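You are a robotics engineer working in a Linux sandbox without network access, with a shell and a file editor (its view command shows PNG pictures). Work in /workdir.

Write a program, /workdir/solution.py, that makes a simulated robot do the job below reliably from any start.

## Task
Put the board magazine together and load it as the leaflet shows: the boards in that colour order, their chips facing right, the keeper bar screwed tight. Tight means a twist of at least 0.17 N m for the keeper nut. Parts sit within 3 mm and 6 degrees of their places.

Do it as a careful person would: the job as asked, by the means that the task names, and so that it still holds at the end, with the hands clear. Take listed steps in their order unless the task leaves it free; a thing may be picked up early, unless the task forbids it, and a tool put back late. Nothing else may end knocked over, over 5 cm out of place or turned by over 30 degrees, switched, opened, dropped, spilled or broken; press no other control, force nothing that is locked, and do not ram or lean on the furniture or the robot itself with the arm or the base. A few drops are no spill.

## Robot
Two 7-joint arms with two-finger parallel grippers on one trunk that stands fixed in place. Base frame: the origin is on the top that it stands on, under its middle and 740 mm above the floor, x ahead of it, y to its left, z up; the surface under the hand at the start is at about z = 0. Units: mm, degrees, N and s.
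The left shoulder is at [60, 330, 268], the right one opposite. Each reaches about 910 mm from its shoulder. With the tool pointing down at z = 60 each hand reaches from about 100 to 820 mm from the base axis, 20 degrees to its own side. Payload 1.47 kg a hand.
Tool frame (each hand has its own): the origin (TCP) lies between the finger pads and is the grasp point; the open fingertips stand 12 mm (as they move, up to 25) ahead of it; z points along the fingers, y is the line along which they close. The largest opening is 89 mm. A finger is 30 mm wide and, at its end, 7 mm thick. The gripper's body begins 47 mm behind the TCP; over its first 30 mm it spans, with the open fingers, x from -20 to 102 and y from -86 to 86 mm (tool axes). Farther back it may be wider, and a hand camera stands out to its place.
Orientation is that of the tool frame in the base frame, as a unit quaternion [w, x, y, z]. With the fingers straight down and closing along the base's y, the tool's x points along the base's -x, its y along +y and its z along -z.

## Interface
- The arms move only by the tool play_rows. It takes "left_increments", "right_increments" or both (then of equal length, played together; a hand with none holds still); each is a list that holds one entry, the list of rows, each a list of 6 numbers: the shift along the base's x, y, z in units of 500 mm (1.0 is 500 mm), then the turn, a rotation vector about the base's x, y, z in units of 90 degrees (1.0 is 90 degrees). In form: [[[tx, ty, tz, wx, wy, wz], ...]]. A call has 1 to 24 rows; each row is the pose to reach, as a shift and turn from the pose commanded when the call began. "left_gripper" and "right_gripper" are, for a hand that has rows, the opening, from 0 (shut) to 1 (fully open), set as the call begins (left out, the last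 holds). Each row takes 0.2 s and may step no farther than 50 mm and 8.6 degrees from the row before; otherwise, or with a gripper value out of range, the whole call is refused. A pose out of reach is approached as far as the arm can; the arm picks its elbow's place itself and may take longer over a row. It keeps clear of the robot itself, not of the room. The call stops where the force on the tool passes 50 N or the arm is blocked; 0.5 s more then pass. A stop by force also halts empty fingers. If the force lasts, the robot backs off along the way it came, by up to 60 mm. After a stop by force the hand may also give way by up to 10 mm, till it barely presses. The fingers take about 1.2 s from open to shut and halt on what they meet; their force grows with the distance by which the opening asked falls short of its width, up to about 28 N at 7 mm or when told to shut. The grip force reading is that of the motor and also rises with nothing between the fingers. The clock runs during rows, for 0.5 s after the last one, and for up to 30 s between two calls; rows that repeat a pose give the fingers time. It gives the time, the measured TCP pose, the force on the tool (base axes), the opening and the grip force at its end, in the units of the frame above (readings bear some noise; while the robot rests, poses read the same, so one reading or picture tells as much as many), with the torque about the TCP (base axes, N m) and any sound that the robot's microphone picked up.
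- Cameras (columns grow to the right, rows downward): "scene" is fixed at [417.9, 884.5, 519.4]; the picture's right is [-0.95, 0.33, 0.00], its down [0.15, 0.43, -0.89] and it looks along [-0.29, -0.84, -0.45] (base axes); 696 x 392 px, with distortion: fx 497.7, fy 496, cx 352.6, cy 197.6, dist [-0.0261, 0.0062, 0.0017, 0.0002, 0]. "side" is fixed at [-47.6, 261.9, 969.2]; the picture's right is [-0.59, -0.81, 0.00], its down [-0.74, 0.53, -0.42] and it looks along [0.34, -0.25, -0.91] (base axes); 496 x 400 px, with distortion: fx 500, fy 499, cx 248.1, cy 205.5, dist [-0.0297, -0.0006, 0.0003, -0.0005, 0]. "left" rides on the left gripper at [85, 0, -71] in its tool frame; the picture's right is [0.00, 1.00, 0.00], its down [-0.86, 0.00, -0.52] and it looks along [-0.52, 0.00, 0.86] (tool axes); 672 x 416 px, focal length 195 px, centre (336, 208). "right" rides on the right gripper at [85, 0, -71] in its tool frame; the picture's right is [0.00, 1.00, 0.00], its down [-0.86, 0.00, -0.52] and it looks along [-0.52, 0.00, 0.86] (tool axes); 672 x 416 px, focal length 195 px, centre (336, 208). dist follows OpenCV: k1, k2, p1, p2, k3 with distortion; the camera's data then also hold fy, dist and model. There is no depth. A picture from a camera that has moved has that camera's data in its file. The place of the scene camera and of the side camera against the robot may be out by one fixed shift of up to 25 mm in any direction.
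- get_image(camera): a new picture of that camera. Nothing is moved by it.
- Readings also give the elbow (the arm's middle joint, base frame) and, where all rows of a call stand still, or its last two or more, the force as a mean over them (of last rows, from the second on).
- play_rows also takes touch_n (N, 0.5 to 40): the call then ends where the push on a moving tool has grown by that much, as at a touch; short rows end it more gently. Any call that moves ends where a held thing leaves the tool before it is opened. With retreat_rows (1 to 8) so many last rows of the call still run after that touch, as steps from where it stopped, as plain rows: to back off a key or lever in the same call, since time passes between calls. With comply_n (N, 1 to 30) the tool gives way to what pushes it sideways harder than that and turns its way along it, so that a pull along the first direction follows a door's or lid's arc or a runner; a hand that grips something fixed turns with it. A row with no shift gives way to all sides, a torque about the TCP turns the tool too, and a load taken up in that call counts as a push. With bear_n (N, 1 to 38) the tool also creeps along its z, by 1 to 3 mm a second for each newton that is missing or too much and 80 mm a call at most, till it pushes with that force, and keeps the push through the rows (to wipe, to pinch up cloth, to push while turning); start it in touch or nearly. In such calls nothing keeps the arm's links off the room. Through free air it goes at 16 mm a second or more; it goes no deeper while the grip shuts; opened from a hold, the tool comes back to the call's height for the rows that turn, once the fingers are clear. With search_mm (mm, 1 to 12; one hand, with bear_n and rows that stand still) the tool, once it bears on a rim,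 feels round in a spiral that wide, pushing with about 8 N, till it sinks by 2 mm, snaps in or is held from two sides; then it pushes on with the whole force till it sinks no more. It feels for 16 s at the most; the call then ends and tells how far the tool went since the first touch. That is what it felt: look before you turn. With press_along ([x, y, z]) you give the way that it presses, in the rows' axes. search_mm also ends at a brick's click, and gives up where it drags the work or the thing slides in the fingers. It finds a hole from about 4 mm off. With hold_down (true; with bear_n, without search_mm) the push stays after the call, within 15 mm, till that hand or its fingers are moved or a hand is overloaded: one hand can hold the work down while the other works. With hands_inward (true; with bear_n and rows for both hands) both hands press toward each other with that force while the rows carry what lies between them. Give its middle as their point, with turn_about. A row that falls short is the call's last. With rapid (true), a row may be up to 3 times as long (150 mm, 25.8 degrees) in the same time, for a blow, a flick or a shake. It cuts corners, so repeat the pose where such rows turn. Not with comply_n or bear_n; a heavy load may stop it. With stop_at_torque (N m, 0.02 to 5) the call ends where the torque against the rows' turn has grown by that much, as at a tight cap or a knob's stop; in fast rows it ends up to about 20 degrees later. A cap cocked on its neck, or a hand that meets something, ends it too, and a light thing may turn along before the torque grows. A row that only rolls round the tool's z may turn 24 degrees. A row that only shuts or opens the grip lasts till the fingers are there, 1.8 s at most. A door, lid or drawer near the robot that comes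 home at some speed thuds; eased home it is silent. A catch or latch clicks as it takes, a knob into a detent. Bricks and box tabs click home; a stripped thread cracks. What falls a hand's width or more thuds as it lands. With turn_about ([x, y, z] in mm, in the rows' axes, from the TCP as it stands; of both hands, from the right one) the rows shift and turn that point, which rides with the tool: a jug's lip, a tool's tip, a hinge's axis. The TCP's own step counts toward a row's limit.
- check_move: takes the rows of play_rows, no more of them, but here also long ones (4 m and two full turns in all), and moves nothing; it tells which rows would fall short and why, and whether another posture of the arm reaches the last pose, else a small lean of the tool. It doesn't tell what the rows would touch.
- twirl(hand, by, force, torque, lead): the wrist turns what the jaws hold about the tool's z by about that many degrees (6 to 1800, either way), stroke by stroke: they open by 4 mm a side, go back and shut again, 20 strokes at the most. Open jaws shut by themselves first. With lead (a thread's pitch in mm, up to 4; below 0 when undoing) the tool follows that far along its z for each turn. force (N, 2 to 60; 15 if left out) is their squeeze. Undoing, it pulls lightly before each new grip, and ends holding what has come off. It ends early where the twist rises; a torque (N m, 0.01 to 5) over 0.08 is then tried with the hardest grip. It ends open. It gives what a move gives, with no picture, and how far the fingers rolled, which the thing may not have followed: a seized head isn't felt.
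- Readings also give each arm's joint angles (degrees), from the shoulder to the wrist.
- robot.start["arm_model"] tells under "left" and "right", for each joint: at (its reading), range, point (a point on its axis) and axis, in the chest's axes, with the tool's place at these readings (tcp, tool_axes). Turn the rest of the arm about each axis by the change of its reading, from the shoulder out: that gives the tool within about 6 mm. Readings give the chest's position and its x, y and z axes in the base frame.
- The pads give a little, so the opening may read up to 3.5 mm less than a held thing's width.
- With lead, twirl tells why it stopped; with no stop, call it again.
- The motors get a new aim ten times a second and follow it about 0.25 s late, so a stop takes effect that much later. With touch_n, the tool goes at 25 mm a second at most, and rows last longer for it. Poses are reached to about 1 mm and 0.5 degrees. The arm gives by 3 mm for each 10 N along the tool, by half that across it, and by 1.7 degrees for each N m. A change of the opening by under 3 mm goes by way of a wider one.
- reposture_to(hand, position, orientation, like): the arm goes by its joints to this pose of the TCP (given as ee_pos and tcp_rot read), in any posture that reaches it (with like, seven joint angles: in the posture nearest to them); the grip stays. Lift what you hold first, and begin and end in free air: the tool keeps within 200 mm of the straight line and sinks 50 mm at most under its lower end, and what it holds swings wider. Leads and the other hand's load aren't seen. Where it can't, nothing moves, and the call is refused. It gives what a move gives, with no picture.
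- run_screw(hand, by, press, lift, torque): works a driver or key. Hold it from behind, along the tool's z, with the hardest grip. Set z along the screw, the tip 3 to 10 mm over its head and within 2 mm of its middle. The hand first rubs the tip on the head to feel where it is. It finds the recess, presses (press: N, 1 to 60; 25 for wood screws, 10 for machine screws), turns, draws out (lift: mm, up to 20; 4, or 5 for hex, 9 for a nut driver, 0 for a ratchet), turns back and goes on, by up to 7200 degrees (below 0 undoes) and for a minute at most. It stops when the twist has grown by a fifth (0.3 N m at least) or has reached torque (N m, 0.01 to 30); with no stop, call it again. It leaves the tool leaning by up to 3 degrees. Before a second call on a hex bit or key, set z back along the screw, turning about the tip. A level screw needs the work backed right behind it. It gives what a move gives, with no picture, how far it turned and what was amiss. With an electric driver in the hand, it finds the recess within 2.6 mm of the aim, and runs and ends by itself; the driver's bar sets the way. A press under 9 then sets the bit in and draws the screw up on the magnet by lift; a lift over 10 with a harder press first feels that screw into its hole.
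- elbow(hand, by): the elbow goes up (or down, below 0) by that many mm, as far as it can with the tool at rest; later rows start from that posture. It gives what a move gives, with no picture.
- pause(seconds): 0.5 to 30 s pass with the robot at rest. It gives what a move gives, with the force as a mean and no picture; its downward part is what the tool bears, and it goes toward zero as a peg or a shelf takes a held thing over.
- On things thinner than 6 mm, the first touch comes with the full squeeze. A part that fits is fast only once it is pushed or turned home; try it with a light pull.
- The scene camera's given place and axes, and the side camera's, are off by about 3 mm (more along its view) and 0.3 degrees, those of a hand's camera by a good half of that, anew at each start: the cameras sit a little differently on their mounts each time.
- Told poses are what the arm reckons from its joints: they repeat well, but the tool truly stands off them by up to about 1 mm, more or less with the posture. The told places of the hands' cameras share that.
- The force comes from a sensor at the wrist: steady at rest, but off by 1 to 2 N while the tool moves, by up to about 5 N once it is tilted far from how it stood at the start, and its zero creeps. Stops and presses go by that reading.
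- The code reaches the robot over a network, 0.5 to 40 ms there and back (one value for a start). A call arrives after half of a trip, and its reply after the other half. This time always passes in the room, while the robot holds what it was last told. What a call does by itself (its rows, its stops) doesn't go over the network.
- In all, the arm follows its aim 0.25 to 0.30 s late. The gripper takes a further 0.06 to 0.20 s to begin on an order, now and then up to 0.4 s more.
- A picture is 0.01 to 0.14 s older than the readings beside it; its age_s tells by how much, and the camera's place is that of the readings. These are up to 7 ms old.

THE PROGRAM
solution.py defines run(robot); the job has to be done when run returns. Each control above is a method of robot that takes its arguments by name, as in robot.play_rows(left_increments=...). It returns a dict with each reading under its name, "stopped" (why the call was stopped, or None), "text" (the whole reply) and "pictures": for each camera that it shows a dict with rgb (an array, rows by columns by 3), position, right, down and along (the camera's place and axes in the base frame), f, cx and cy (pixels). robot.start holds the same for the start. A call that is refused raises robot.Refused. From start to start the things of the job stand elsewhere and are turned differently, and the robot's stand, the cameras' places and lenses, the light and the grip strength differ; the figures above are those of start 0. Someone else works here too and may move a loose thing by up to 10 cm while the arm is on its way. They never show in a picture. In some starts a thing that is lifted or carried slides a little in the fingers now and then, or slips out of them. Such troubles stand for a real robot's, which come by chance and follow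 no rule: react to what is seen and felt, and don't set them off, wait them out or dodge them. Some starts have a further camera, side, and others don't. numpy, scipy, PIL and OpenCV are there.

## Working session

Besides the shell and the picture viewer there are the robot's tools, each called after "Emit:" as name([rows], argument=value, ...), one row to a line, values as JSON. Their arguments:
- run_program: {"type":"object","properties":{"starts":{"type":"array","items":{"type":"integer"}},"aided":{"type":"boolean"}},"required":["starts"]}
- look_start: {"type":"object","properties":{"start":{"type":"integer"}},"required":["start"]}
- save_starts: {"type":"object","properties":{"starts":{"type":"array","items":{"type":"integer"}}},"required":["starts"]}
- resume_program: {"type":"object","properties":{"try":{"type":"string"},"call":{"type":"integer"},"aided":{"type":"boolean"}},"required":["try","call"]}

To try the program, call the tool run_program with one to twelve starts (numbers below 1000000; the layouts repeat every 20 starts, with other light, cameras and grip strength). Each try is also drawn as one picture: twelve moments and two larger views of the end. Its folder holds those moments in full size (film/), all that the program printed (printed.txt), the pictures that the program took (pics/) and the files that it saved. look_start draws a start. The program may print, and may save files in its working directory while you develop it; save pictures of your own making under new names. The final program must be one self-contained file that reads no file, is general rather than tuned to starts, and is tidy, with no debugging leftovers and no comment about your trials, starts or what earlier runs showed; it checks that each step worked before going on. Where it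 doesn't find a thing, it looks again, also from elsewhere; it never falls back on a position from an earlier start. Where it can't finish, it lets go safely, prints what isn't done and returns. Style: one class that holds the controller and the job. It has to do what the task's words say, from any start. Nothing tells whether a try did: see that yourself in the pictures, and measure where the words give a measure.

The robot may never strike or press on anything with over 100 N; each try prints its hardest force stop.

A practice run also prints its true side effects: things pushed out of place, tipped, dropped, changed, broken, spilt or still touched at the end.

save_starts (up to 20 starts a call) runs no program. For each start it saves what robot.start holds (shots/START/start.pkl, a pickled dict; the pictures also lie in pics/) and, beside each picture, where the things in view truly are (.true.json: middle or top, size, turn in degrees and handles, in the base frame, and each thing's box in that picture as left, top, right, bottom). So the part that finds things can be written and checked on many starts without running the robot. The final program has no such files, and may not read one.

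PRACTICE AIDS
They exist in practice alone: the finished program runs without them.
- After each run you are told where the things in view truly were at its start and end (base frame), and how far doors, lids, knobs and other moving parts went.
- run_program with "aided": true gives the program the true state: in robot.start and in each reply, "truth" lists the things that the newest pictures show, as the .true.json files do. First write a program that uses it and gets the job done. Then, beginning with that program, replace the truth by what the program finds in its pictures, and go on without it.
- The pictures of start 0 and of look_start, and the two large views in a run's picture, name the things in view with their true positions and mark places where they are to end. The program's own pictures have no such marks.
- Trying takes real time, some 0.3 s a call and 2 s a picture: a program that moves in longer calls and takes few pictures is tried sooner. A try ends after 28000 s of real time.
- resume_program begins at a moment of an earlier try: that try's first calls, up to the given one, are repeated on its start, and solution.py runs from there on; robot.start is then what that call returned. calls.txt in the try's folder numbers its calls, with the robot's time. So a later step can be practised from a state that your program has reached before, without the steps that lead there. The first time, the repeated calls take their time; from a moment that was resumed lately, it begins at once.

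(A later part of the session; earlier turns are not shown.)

```bash
cd /workdir; ls; wc -l src/*; cat build.sh
```

```text
_core.py
base.py
build.sh
cal0.pkl
cam.py
dbg1.py
dbg2.py
debug_tail.py
dev.py
ed.py
edgefit.py
job.py
kin.py
lg.sh
log.txt
m
m2.py
meas.py
mis.sh
mkres.py
mock.py
mockall.sh
mont.py
pics
plan.py
rect.py
reg0.txt
reg1.txt
reg2.txt
regdiff.py
runs
shots
show.py
solution.py
src
src_015
src_017
src_022
src_023
start0
t1.py
t10.py
t11.py
t2.py
t3.py
t4.py
t5.py
t6.py
t7.py
t8.py
t9.py
t_anchor.py
t_at.py
t_bar.py
t_d2.py
t_d3.py
t_d4.py
t_dbg.py
t_drag.py
t_flip.py
t_flip2.py
t_flip3.py
t_hold.py
t_i2.py
t_id.py
t_id2.py
t_insp.py
t_k.py
t_nut.py
t_odd.py
t_raw.py
t_reg.py
t_tab.py
t_v.py
t_walls.py
tints.pkl
truth.py
v
v1.py
x_drop.py
x_state.py
x_t.py
x_tt.py
  187 src/a_geom.py
  340 src/b_model.py
  379 src/c_vision.py
  905 src/d_job.py
 1811 total
#!/bin/bash
cd /workdir
if [ "$1" = final ]; then cat src/[a-z]_*.py > solution.py; else cat src/[a-z]_*.py $2 debug_tail.py > solution.py; fi
python3 -c "import ast;ast.parse(open('solution.py').read())"; wc -l solution.py
```

```bash
cd /workdir; cat src/d_job.py | head -480
```

```text
# ---------------------------------------------------------------- the controller and the job

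class MagazineBuilder:
    """An InterruptedError means that a step went amiss and is to be tried afresh; a RuntimeError ends the job."""

    def __init__(self, robot):
        self.robot, self.reading = robot, robot.start
        self.arms = {hand: arm_model(robot.start, hand) for hand in HANDS}
        self.aim = {hand: self.told(hand) for hand in HANDS}
        self.kit = {hand: np.eye(4) for hand in HANDS}
        self.sightings = {hand: [np.eye(4)] for hand in HANDS}
        self.mount = {hand: np.eye(4) for hand in HANDS}
        self.leaflet = joined()
        self.parts, self.order = [], []
        self.setbacks, self.caution, self.random = 0, 0.0, np.random.default_rng(0)

    # ------------------------------------------------------------ readings and plain moves

    def told(self, hand):
        """The tool's pose in the base frame."""
        w, x, y, z = self.reading[hand + '_tcp_rot']
        return frame(self.reading[hand + '_ee_pos'], *Rotation.from_quat([x, y, z, w]).as_matrix().T)

    def tool(self, hand):
        """The tool's pose in the kit's frame."""
        return inverse(self.kit[hand]) @ self.told(hand)

    def joints(self, hand):
        return np.array(self.reading[hand + '_joint angles'], float)

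    def opening(self, hand):
        return min(max(self.reading[hand + '_opening'], 0), FULL_OPENING)

    def load(self, hand):
        """The part that the hand holds, or None."""
        return next((item for item in self.parts if item.hand == hand), None)

    def setback(self, what):
        """The error for a plan that did not work. After each one, plans are chosen with more variety."""
        self.setbacks += 1
        return InterruptedError(what)

    def variety(self):
        """A cost that is added by chance, so that a plan that failed is not simply repeated."""
        return self.random.uniform(0, 3 * min(self.setbacks, 5))

    def call(self, control, **arguments):
        """Runs a control and takes in its readings. Gives why it stopped, if it did."""
        try:
            self.reading = getattr(self.robot, control)(**arguments)
        except self.robot.Refused as refusal:
            self.aim = {hand: self.told(hand) for hand in HANDS}
            raise self.setback(f'a move was refused: {refusal}') from refusal
        stop = self.reading['stopped'] or ''
        for hand in HANDS:
            lag = step_between(self.aim[hand], self.told(hand))
            self.aim[hand] = stepped(self.aim[hand], lag * (1 if stop or length(lag) > 1.5 else 0.3))
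        for item in filter(None, map(self.load, HANDS)):
            item.pose = self.tool(item.hand) @ item.hold
            if self.opening(item.hand) < 0.4 * item.grasp.width:
                hand, item.hand, item.sure = item.hand, None, False
                self.grip(hand, 12)
                raise InterruptedError(f'the {item.kind.name} slipped out')
        return stop

    def move(self, hand, *poses, opening=None, pace=45.0, **options):
        """Leads the tool straight through the poses, at most pace mm a row. Gives why it stopped, if it did."""
        path = path_through([self.aim[hand], *(self.kit[hand] @ pose for pose in poses)], pace)
        path = path[1:] + path[-1:]
        if opening is not None:
            options[hand + '_gripper'] = min(opening / FULL_OPENING, 1.0)
        for first in range(0, len(path), 22):
            some = path[first:first + 22]
            rows = [(step_between(self.aim[hand], pose) / (500, 500, 500, 90, 90, 90)).tolist() for pose in some]
            options[hand + '_increments'], self.aim[hand] = [rows], some[-1]
            stop = self.call('play_rows', **options)
            if stop and 'touch_n' in options:
                return stop
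            if length(step_between(some[-1], self.told(hand))) > 5:
                self.caution += 4
                raise self.setback(f'the {hand} arm did not get there: {stop or "it fell short"}')
        return ''

    def grip(self, hand, opening):
        self.call('play_rows', **{hand + '_increments': [[[0.0] * 6]],
                                  hand + '_gripper': min(opening / FULL_OPENING, 1.0)})

    def bear(self, hand, force, rows, way=np.zeros(3), **options):
        """Presses straight down with a steady force for some rows, after going the given way in long ones."""
        count = int(length(way) / 42) + 1
        whole = np.r_[self.kit[hand][:3, :3] @ way / 500, 0, 0, 0]
        options[hand + '_increments'] = [[(whole * min(k / count, 1)).tolist() for k in range(1, count + rows)]]
        self.call('play_rows', bear_n=force, press_along=[0, 0, -1], **options)
        self.aim[hand] = shift(z=-0.3 * max(self.reading[hand + '_contact_force'][2], 0)) @ self.told(hand)

    # ------------------------------------------------------------ what is in the way

    def things(self, *without):
        """All that is known to stand on the table."""
        items = [item for item in self.parts if item.pose is not None and not any(item is other for other in without)]
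        return joined(KIT, KIT_FITTINGS, self.leaflet, *(placed(item.pose, item.solids) for item in items))

    def body(self, hand, joints=None):
        """One arm from its foot to the fingers, as it stands now or at some joint angles."""
        arm = self.arms[hand]
        tool = self.told(hand) if joints is None else forward(arm, joints)[0]
        links = arm_solids(arm, self.joints(hand) if joints is None else joints)
        return placed(inverse(self.kit[hand]), joined(links, placed(tool, hand_solids(self.opening(hand)))))

    def surroundings(self, hand, *without, other=None):
        """What a hand has to keep off: the things, and the rest of the robot, with the other arm as it stands now
        or at some joint angles."""
        return SimpleNamespace(things=self.things(self.load(hand), *without),
                               robot=joined(placed(inverse(self.kit[hand]), STAND), self.body(OTHER[hand], other)))

    def room(self, hand, joints, around, most, opening=None):
        """The gap that the arm keeps at some joint angles, up to the most that matters. The gap of what it carries
        counts by half; that to the robot threefold, as the robot keeps clear of itself anyway."""
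        arm, item, kit = self.arms[hand], self.load(hand), inverse(self.kit[hand])
        links, tool = placed(kit, arm_solids(arm, joints)), kit @ forward(arm, joints)[0]
        gripper = placed(tool, hand_solids(opening or self.opening(hand)))
        moving, far = joined(links[2:], gripper), most / 3 + self.caution
        own = min(clearance(moving, around.robot, far), clearance(gripper, links[:3], far))
        gap = min(clearance(moving, around.things, most), 3 * (own - self.caution))
        if item:
            others = joined(around.things, around.robot, links[:3])
            gap = min(gap, clearance(placed(tool @ item.hold, item.solids), others, 2 * most) / 2)
        return gap

    def reach(self, hand, *poses):
        """The joint angles at the last of the poses, if the arm can go through them with its elbow up."""
        arm = self.arms[hand]
        joints = posture(arm, self.kit[hand] @ poses[0])
        if joints is None or abs(joints[6]) > 163:
            return None
        for pose in poses[1:]:
            joints = None if joints is None else follow(arm, self.kit[hand] @ pose, joints, 12)
        return joints

    def free_at(self, hand, pose, around, margin):
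        joints = self.reach(hand, pose)
        return joints is not None and self.room(hand, joints, around, margin + 1) >= margin

    # ------------------------------------------------------------ longer ways

    def route(self, hand, goal, opening):
        """The poses of a way to the goal: up, across with evenly turning joints, and down, as low as can be. Where
        no height will do, ways that first back off along the tool or bend are tried. None if there is no way."""
        arm, kit, start, around = self.arms[hand], self.kit[hand], self.tool(hand), self.surroundings(hand)

        def passes(poses, joints, margin):
            """The joint angles at the end of the poses, if the arm keeps the margin all along."""
            for pose in poses if joints is not None else ():
                joints = follow(arm, kit @ pose, joints, 12)
                if joints is None or self.room(hand, joints, around, 13, opening) < margin:
                    return None
            return joints

        def leg(pose, back, height):
            corner = pose @ shift(z=-back)
            return [pose, corner, shift(z=max(height - corner[2, 3], 0)) @ corner]

        now, final = follow(arm, kit @ start, self.joints(hand), limit=0), self.reach(hand, goal)
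        if now is None or final is None:
            return None
        leaving, random = min(1, self.room(hand, now, around, 4, opening) - 3), self.random
        for boldness, rise in product(range(10), range(0, 400, 25)):
            height, bow = min(start[2, 3], goal[2, 3]) + rise, random.normal(size=7) * 2.5 * boldness
            up, down = (leg(pose, random.choice((0, 60, 130)) if boldness else 0, height) for pose in (start, goal))
            end = passes(down[-1:], final, 12)
            begin = None if end is None else passes(path_through(up, 20), now, leaving)
            if begin is None:
                continue
            turning, distance = np.abs(end - begin) + 3 * np.abs(bow), length((up[-1] - down[-1])[:3, 3])
            across = [inverse(kit) @ forward(arm, begin + share * (end - begin) + np.sin(np.pi * share) * bow)[0]
                      for share in np.linspace(0, 1, 2 * int(max(turning.max() / 6.5, distance / 36)) + 3)]
            if passes(path_through(down[::-1], 20), passes(across, begin, 12), 0) is not None:
                return [up[1], *across[::2], down[1]]
        return None

    def raise_elbow(self, hand, least=18):
        """Undoes the sideways drift that long ways give the elbow, if it is that large and there is room."""
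        now, best = self.joints(hand), posture(self.arms[hand], self.told(hand))
        if best is None or not least < np.abs(best - now).max() < 120:
            return
        around = self.surroundings(hand)
        if all(self.room(hand, joints, around, 21) > 20 for joints in np.linspace(now, best, 7)):
            self.call('reposture_to', hand=hand, position=list(self.reading[hand + '_ee_pos']),
                      orientation=list(self.reading[hand + '_tcp_rot']), like=best.tolist())

    def travel(self, hand, goal, opening=None, make_room=True):
        """Goes to a pose round all that is in the way. The other hand makes room if it is idle and stands in
        the way there or a little lower. Where there is no way, that hand is parked, and then this one too."""
        other, joints = OTHER[hand], self.reach(hand, goal)
        make_room = make_room and not self.load(other)
        if make_room and joints is not None and (
                self.caution or clearance(swept(self.body(hand, joints)[3:]), self.body(other), 15) < 15):
            self.park(other)
        for parked in (None, other, hand) if make_room else (None,):
            if parked:
                self.park(parked)
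            self.raise_elbow(hand)
            way = self.route(hand, goal, max(opening or 0, self.opening(hand)))
            if way:
                self.move(hand, *way, goal, opening=opening)
                return self.raise_elbow(hand)
        raise self.setback(f'the {hand} hand has no free way')

    def park(self, hand):
        """High up, where the other arm can pass below, and with the shoulder turned out of its way."""
        pose = inverse(self.kit[hand]) @ forward(self.arms[hand], PARKED)[0]
        if length(step_between(self.tool(hand), pose)) > 10:
            self.travel(hand, pose, make_room=False)
        self.raise_elbow(hand, 3)

    # ------------------------------------------------------------ looking

    def usual_kit(self, hand):
        """Where the kit stands for that arm, by all its pictures so far."""
        x, y, yaw = np.median([(*kit[:2, 3], heading(kit)) for kit in self.sightings[hand]], 0)
        return shift(x, y) @ turn(z=yaw)

    def register(self, hand, view, kit, spread, least=0.55):
        """Matches a picture to the kit, starting from a guess at the kit's place. Tells whether that worked."""
        def assume(pose):
            self.kit[hand], view.pose = pose, inverse(pose) @ view.told @ self.mount[hand]
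            view.robot = joined(placed(inverse(pose), STAND), *map(self.body, HANDS))

        assume(kit)
        correction, seen = fit_pose([view], KIT, self.things()[len(KIT):], np.eye(4), spread, spacing=4.0)
        assume(kit @ correction if seen > least else self.usual_kit(hand))
        return seen > least

    def look(self, hand):
        """A picture from the hand's camera. It also tells that arm, as it now stands, just where the kit is."""
        view = make_view(self.robot.get_image(camera=hand)['pictures'][hand])
        view.matched = self.register(hand, view, self.usual_kit(hand), (1.3, 1.3, 0.7, 0.11, 0.11, 0.13))
        self.sightings[hand] += [self.kit[hand]] * view.matched
        for item in filter(None, map(self.load, HANDS)):
            item.pose = self.tool(item.hand) @ item.hold
        return view

    def seek_kit(self, hand, view):
        """Matches a picture of the whole table to the kit, wherever that stands, and tells whether that worked.
        If the kit has moved, what does not stand on it stays where it is."""
        before, spread = self.usual_kit(hand), (5, 5, 2, 0.25, 0.25, 1.2)
        if self.register(hand, view, before, spread):
            return True
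        view.pose = view.told @ self.mount[hand]
        if not self.register(hand, view, find_kit(view), spread, 0.65):
            return False
        self.sightings = {either: [self.kit[hand]] for either in HANDS}
        self.kit[OTHER[hand]] = self.usual_kit(hand)
        change = inverse(self.usual_kit(hand)) @ before
        self.leaflet = placed(change, self.leaflet)
        for item in self.parts:
            if item.pose is not None and item.pose[2, 3] < 14:
                item.pose = change @ item.pose
        return True

    def overview(self, hand):
        """Three pictures of the table from high up, with the camera turned a different way in each."""
        views, side = [], SIDE[hand]
        for x, y, yaw in ((300, 150, 0), (330, 330, -90), (300, 270, -180)):
            pose = shift(x, side * y, 390) @ turn(z=side * yaw) @ DOWN
            self.travel(hand, inverse(self.kit[hand]) @ pose, FULL_OPENING)
            view = self.look(hand)
            views += [view] * self.seek_kit(hand, view)
        self.park(hand)
        return views

    def look_around(self, target, distance):
        """Up to three pictures of a spot with the TCP about that far off, and the camera on another side in each."""
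        views, around = [], {hand: self.surroundings(hand, other=PARKED) for hand in HANDS}
        last = None
        for yaw in (180, 60, -60):
            choices = []
            for hand, (x, y), spin, back in product(HANDS, LEANS, (0, 30), (0, 50, 110, 190)):
                pose = shift(*target) @ turn(25 * x, 25 * y) @ turn(z=yaw + spin) @ DOWN @ shift(z=-distance - back)
                eye = (pose @ CAMERA)[:3, 3]
                hidden = (1 - cast(eye, (target - eye)[None], around[hand].things)[0][0]) * length(target - eye) > 35
                choices.append((abs(x + y) + back / 40 + 4 * hidden + (hand != last) + self.variety(), hand, pose))
            best = SimpleNamespace(cost=np.inf)
            for cost, hand, pose in sorted(choices, key=lambda choice: choice[0]):
                joints = self.reach(hand, pose) if cost < best.cost else None
                if joints is not None and cost + 2 * strain(joints) < best.cost and self.room(
                        hand, joints, around[hand], 31, FULL_OPENING) > 30:
                    best = SimpleNamespace(cost=cost + 2 * strain(joints), hand=hand, pose=pose)
            if best.cost < np.inf:
                last = best.hand
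                self.travel(last, best.pose, FULL_OPENING)
                views.append(self.look(last))
        return views

    def station(self, hand, target):
        """Puts the idle hand where its camera sees a pose from the side, as nearly face on as it can,
        with the hand clear above its own camera and out of the working hand's way."""
        around = self.surroundings(hand)
        working = self.body(OTHER[hand])[4:]
        backed_off = placed(shift(*-HOVER * self.tool(OTHER[hand])[:3, 2] - 30 * Z), working)
        around.robot = joined(around.robot, swept(working), backed_off)
        bearings = sorted((turn(z=SIDE[hand] * angle)[:3, 0] for angle in (80, 65, 50, 35, 100, 115, 130, 145)),
                          key=lambda bearing: -abs(bearing @ target[:3, 1]) - 0.3 * bearing[0])
        for bearing, distance, rise in product(bearings, (240, 290), (50, 100)):
            eye = target[:3, 3] + distance * bearing
            eye[2] = max(eye[2], 125) + rise
            along = unit(target[:3, 3] - eye)
            right = unit(np.cross(Z, along))
            pose = frame(eye, right, np.cross(along, right), along) @ inverse(CAMERA)
            if self.free_at(hand, pose, around, 22):
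                near = length(step_between(self.tool(hand), pose)) < 50
                if not near or self.room(hand, self.joints(hand), around, 16) < 15:
                    self.travel(hand, pose, 70, False)
                return
        self.park(hand)

    def look_with_both(self):
        return [self.look(hand) for hand in HANDS]

    def identify(self, item, views):
        """Seeks the part all over the pictures, and in its places; tells whether it was found."""
        known, kind = self.things(item), item.kind
        for view in views:
            compare(view, known, kind)
        bulk = solid(*kind.half, item.solids['paint'][0], kind is NUT)[0]
        guesses = [guess for pose in search_poses(views, bulk) for guess in flips_of(kind, pose)]
        places = [place for place in (item.store, item.goal) if place is not None]
        guesses += [shift(z=rise) @ place for place in places for rise in (0, 0.7 * kind.stroke)]
        found = []
        for pose, seen, support in ranked_fits(views, item.solids, known, guesses, (2.5, 2.5, 2.5, 4, 4, 4)):
            solids, in_place = placed(pose, item.solids), any(is_near(pose, place) for place in places)
            rests = clearance(solids, known) < 5 and clearance(solids, GROUND) > -3
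            if seen > 0.4 and support > 60 and (in_place or rests):
                pose = pose @ turn(x=180) if not kind.flips and pose[2, 2] < 0 else pose
                found.append((support * (1 + seen) * (1 + 0.3 * (in_place and kind.thin)), pose))
        if not found:
            return False
        score, pose = max(found, key=lambda fit: fit[0])
        pivot = shift(*pose[:3, 3])
        if item.store is not None and is_near(pose, item.store):
            pose = item.store
        elif kind is NUT:
            rest, seen, support = ranked_fits(views, item.solids, known, rests_of_nut(pose[:3, 3], known),
                                              (2, 2, 0.3, 0.5, 0.5, 15), pivot)[0]
            pose = rest if support * (1 + seen) > 0.9 * score else pose
        elif not any(is_near(pose, place) for place in places):
            pose = best_by_edges(views, item.solids, known, flips_of(kind, pose), (1.5, 1.5, 1.5, 2, 2, 2), pivot)[0]
        item.pose = pose
        return True

    def locate(self, item):
        """Looks where the part was last seen, from afar if it was in the air then, and closely at what is found.
        Where it is not there, looks over the whole table."""
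        wide_looks = 0
        for _ in range(8):
            if item.pose is None:
                wide_looks += 1
                if wide_looks > 2:
                    break
                self.identify(item, [view for hand in HANDS for view in self.overview(hand)])
                continue
            close, spot = clearance(placed(item.pose, item.solids), self.things(item)) < 5, item.pose[:3, 3]
            views = self.look_around(*(spot, 50 + 0.8 * item.kind.half[0]) if close else (spot * (1, 1, 0), 230))
            item.pose = None
            if self.identify(item, views) and (
                    item.pose is item.store or close and length(item.pose[:3, 3] - spot) < 50):
                item.sure, item.store = True, item.store if item.pose is item.store else None
                return
        raise RuntimeError(f'the {item.kind.name} is nowhere to be seen')

    # ------------------------------------------------------------ choosing a grasp

    def tightness(self, hand, joints, around, opening):
        """A cost for a posture: how near the arm comes to the robot and, but for its fingers, to the things."""
        if joints is None:
            return np.inf
        body = self.body(hand, joints)
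        robot = self.room(hand, joints, SimpleNamespace(things=joined(), robot=around.robot), 90, opening) / 3
        things = clearance(joined(body[3:6], body[-6:]), around.things, 30)
        return np.inf if robot < 4 or things < 1 else (30 - robot) ** 2 / 100 + (30 - things) ** 2 / 200

    def choose_seat(self, item, hand, grasp, hold, wrist, goals=None):
        """Which way round to put the part in, and how far above its seat the fingers must stop; or None."""
        around, gripper, seats = self.surroundings(hand, item, other=PARKED), hand_solids(grasp.width + 6), []
        kind = item.kind
        for goal in goals or [item.goal @ turn(z=yaw) for yaw in kind.turns]:
            tool = goal @ inverse(hold)
            if lean_of(tool @ DOWN) > 70:
                continue
            gaps = [clearance(placed(shift(z=z) @ tool, gripper), around.things, 2) for z in range(kind.drop + 25)]
            drop = max((z + 1 for z, gap in enumerate(gaps) if gap < 0.7), default=0)
            joints = self.reach(hand, shift(z=kind.stroke + 25) @ tool, shift(z=drop) @ tool)
            tight = self.tightness(hand, joints, around, grasp.width + 6)
            if drop <= kind.drop and tight < np.inf:
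                cost = drop / 6 + abs(joints[6] - wrist) / 150 + strain(joints) + tight + self.variety()
                seats.append(SimpleNamespace(goal=goal, drop=drop, cost=cost))
        return min(seats, key=lambda seat: seat.cost, default=None)

    def choose_opening(self, item, grasp, tool):
        """How wide the fingers should be on their way to a grasp, with a cost for how tight that is; or None."""
        obstacles, openings = self.things(item), []
        if clearance(placed(tool, hand_solids(grasp.width)), obstacles, 1) < -0.6:
            return None
        for slack in {min(slack, item.kind.slack) for slack in (18, 10, 4.5)}:
            opening = min(grasp.width + slack, FULL_OPENING)
            gap = min(clearance(placed(tool @ shift(z=-back), hand_solids(opening)), obstacles, 4)
                      for back in (2.5, 15, 35, 60))
            if gap > -1.5:
                openings.append((8 / slack + (4 - gap) ** 2 / 2.5, opening))
        return min(openings, default=None)

    def choose_grasp(self, item, pose, hands, other=PARKED):
        """The best hand, grasp and opening for the part at a pose, or None. The other arm's joint angles are given.
        A grasp with which the part cannot be put in comes last, and never where the other hand holds the part."""
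        around = {hand: self.surroundings(hand, item, other=other) for hand in hands}
        best, steepest = SimpleNamespace(cost=np.inf), 100 if item.hand else 70
        ways = [(grasp.cost + lean_of(pose @ grasp.pose @ DOWN) / 20 + 40 * (not grasp.placing) + self.variety(), grasp)
                for grasp in item.kind.grasps if lean_of(pose @ grasp.pose @ DOWN) < steepest]
        for cost, grasp in sorted(ways, key=lambda way: way[0]):
            tool = pose @ grasp.pose
            choice = self.choose_opening(item, grasp, tool) if cost < best.cost else None
            for hand in hands if choice and cost + choice[0] < best.cost else ():
                stops = [tool @ shift(z=-HOVER), tool] + [shift(z=50) @ tool] * (not item.hand)
                postures = [self.reach(hand, *stops[:count + 1]) for count in range(len(stops))]
                tight = max(self.tightness(hand, joints, around[hand], choice[1]) for joints in postures)
                joints = postures[1]
                if tight == np.inf:
                    continue
                total = (cost + choice[0] + tight + strain(joints) + abs(joints[6] - self.joints(hand)[6]) / 400
                         + 2 * (SIDE[hand] * pose[1, 3] < -100))
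                if total < best.cost and grasp.placing:
                    seat = self.choose_seat(item, hand, grasp, inverse(grasp.pose), joints[6])
                    total += seat.cost if seat else np.inf if item.hand else 40
                elif total < best.cost:
                    total += np.inf if item.hand else crowding(item.kind, grasp)
                if total < best.cost:
                    best = SimpleNamespace(cost=total, hand=hand, grasp=grasp, opening=choice[1])
        return best if best.cost < np.inf else None

    # ------------------------------------------------------------ picking up

    def confirm(self, item, view):
        """Refines the part's pose by a picture from just above it, and which way a board faces."""
        known, guesses, pivot = self.things(item), [item.pose], foot_of(item)
        if pivot is None:
            pivot, spread = shift(*item.pose[:3, 3]), (2, 2, 1.5 if item.hand else 0.2, 0.4, 0.4, 1.5)
        else:
            spread = (1, 0.2, 0.3, 4, 0.3, 0.3)
            if item.kind is BOARD:
                guesses.append(item.pose @ turn(z=180))
        compare(view, known, item.kind)
        pose, seen, support = ranked_fits([view], item.solids, known, guesses, spread, pivot)[0]
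        if seen < 0.35 or support <= 0 and not item.hand:
            item.sure = item.hand is not None
            raise InterruptedError(f'the {item.kind.name} is not where it was')
        turned = length(step_between(item.pose, pose)[3:]) > 90
        item.pose = pose
        if item.hand:
            item.hold = inverse(self.tool(item.hand)) @ pose
        if turned:
            raise InterruptedError(f'the {item.kind.name} faces the other way')

    def take(self, item, plan):
        """Closes a hand on the part, be it on the table or in the other hand."""
        hand, grasp, giver = plan.hand, plan.grasp, item.hand
        self.travel(hand, steadied(item) @ grasp.pose @ shift(z=-HOVER), max(plan.opening, grasp.width + 14))
        self.confirm(item, self.look(hand))
        pose = steadied(item)
        tool, top = pose @ grasp.pose, (0, 0, item.kind.half[2])
        if foot_of(item) is not None and grasp.placing:
            astride = tool @ shift(z=moved(inverse(grasp.pose), top)[2] + 7 - fingertip(plan.opening))
            askew = shift(*(moved(item.pose, top) - moved(pose, top)))
            self.move(hand, askew @ astride @ shift(z=-15))
            self.move(hand, askew @ astride, pace=4, touch_n=6)
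            self.move(hand, astride, astride, astride, opening=plan.opening)
        else:
            self.move(hand, tool @ shift(z=-35), tool @ shift(z=-18), opening=plan.opening, pace=10)
        self.move(hand, tool, pace=3, touch_n=6)
```

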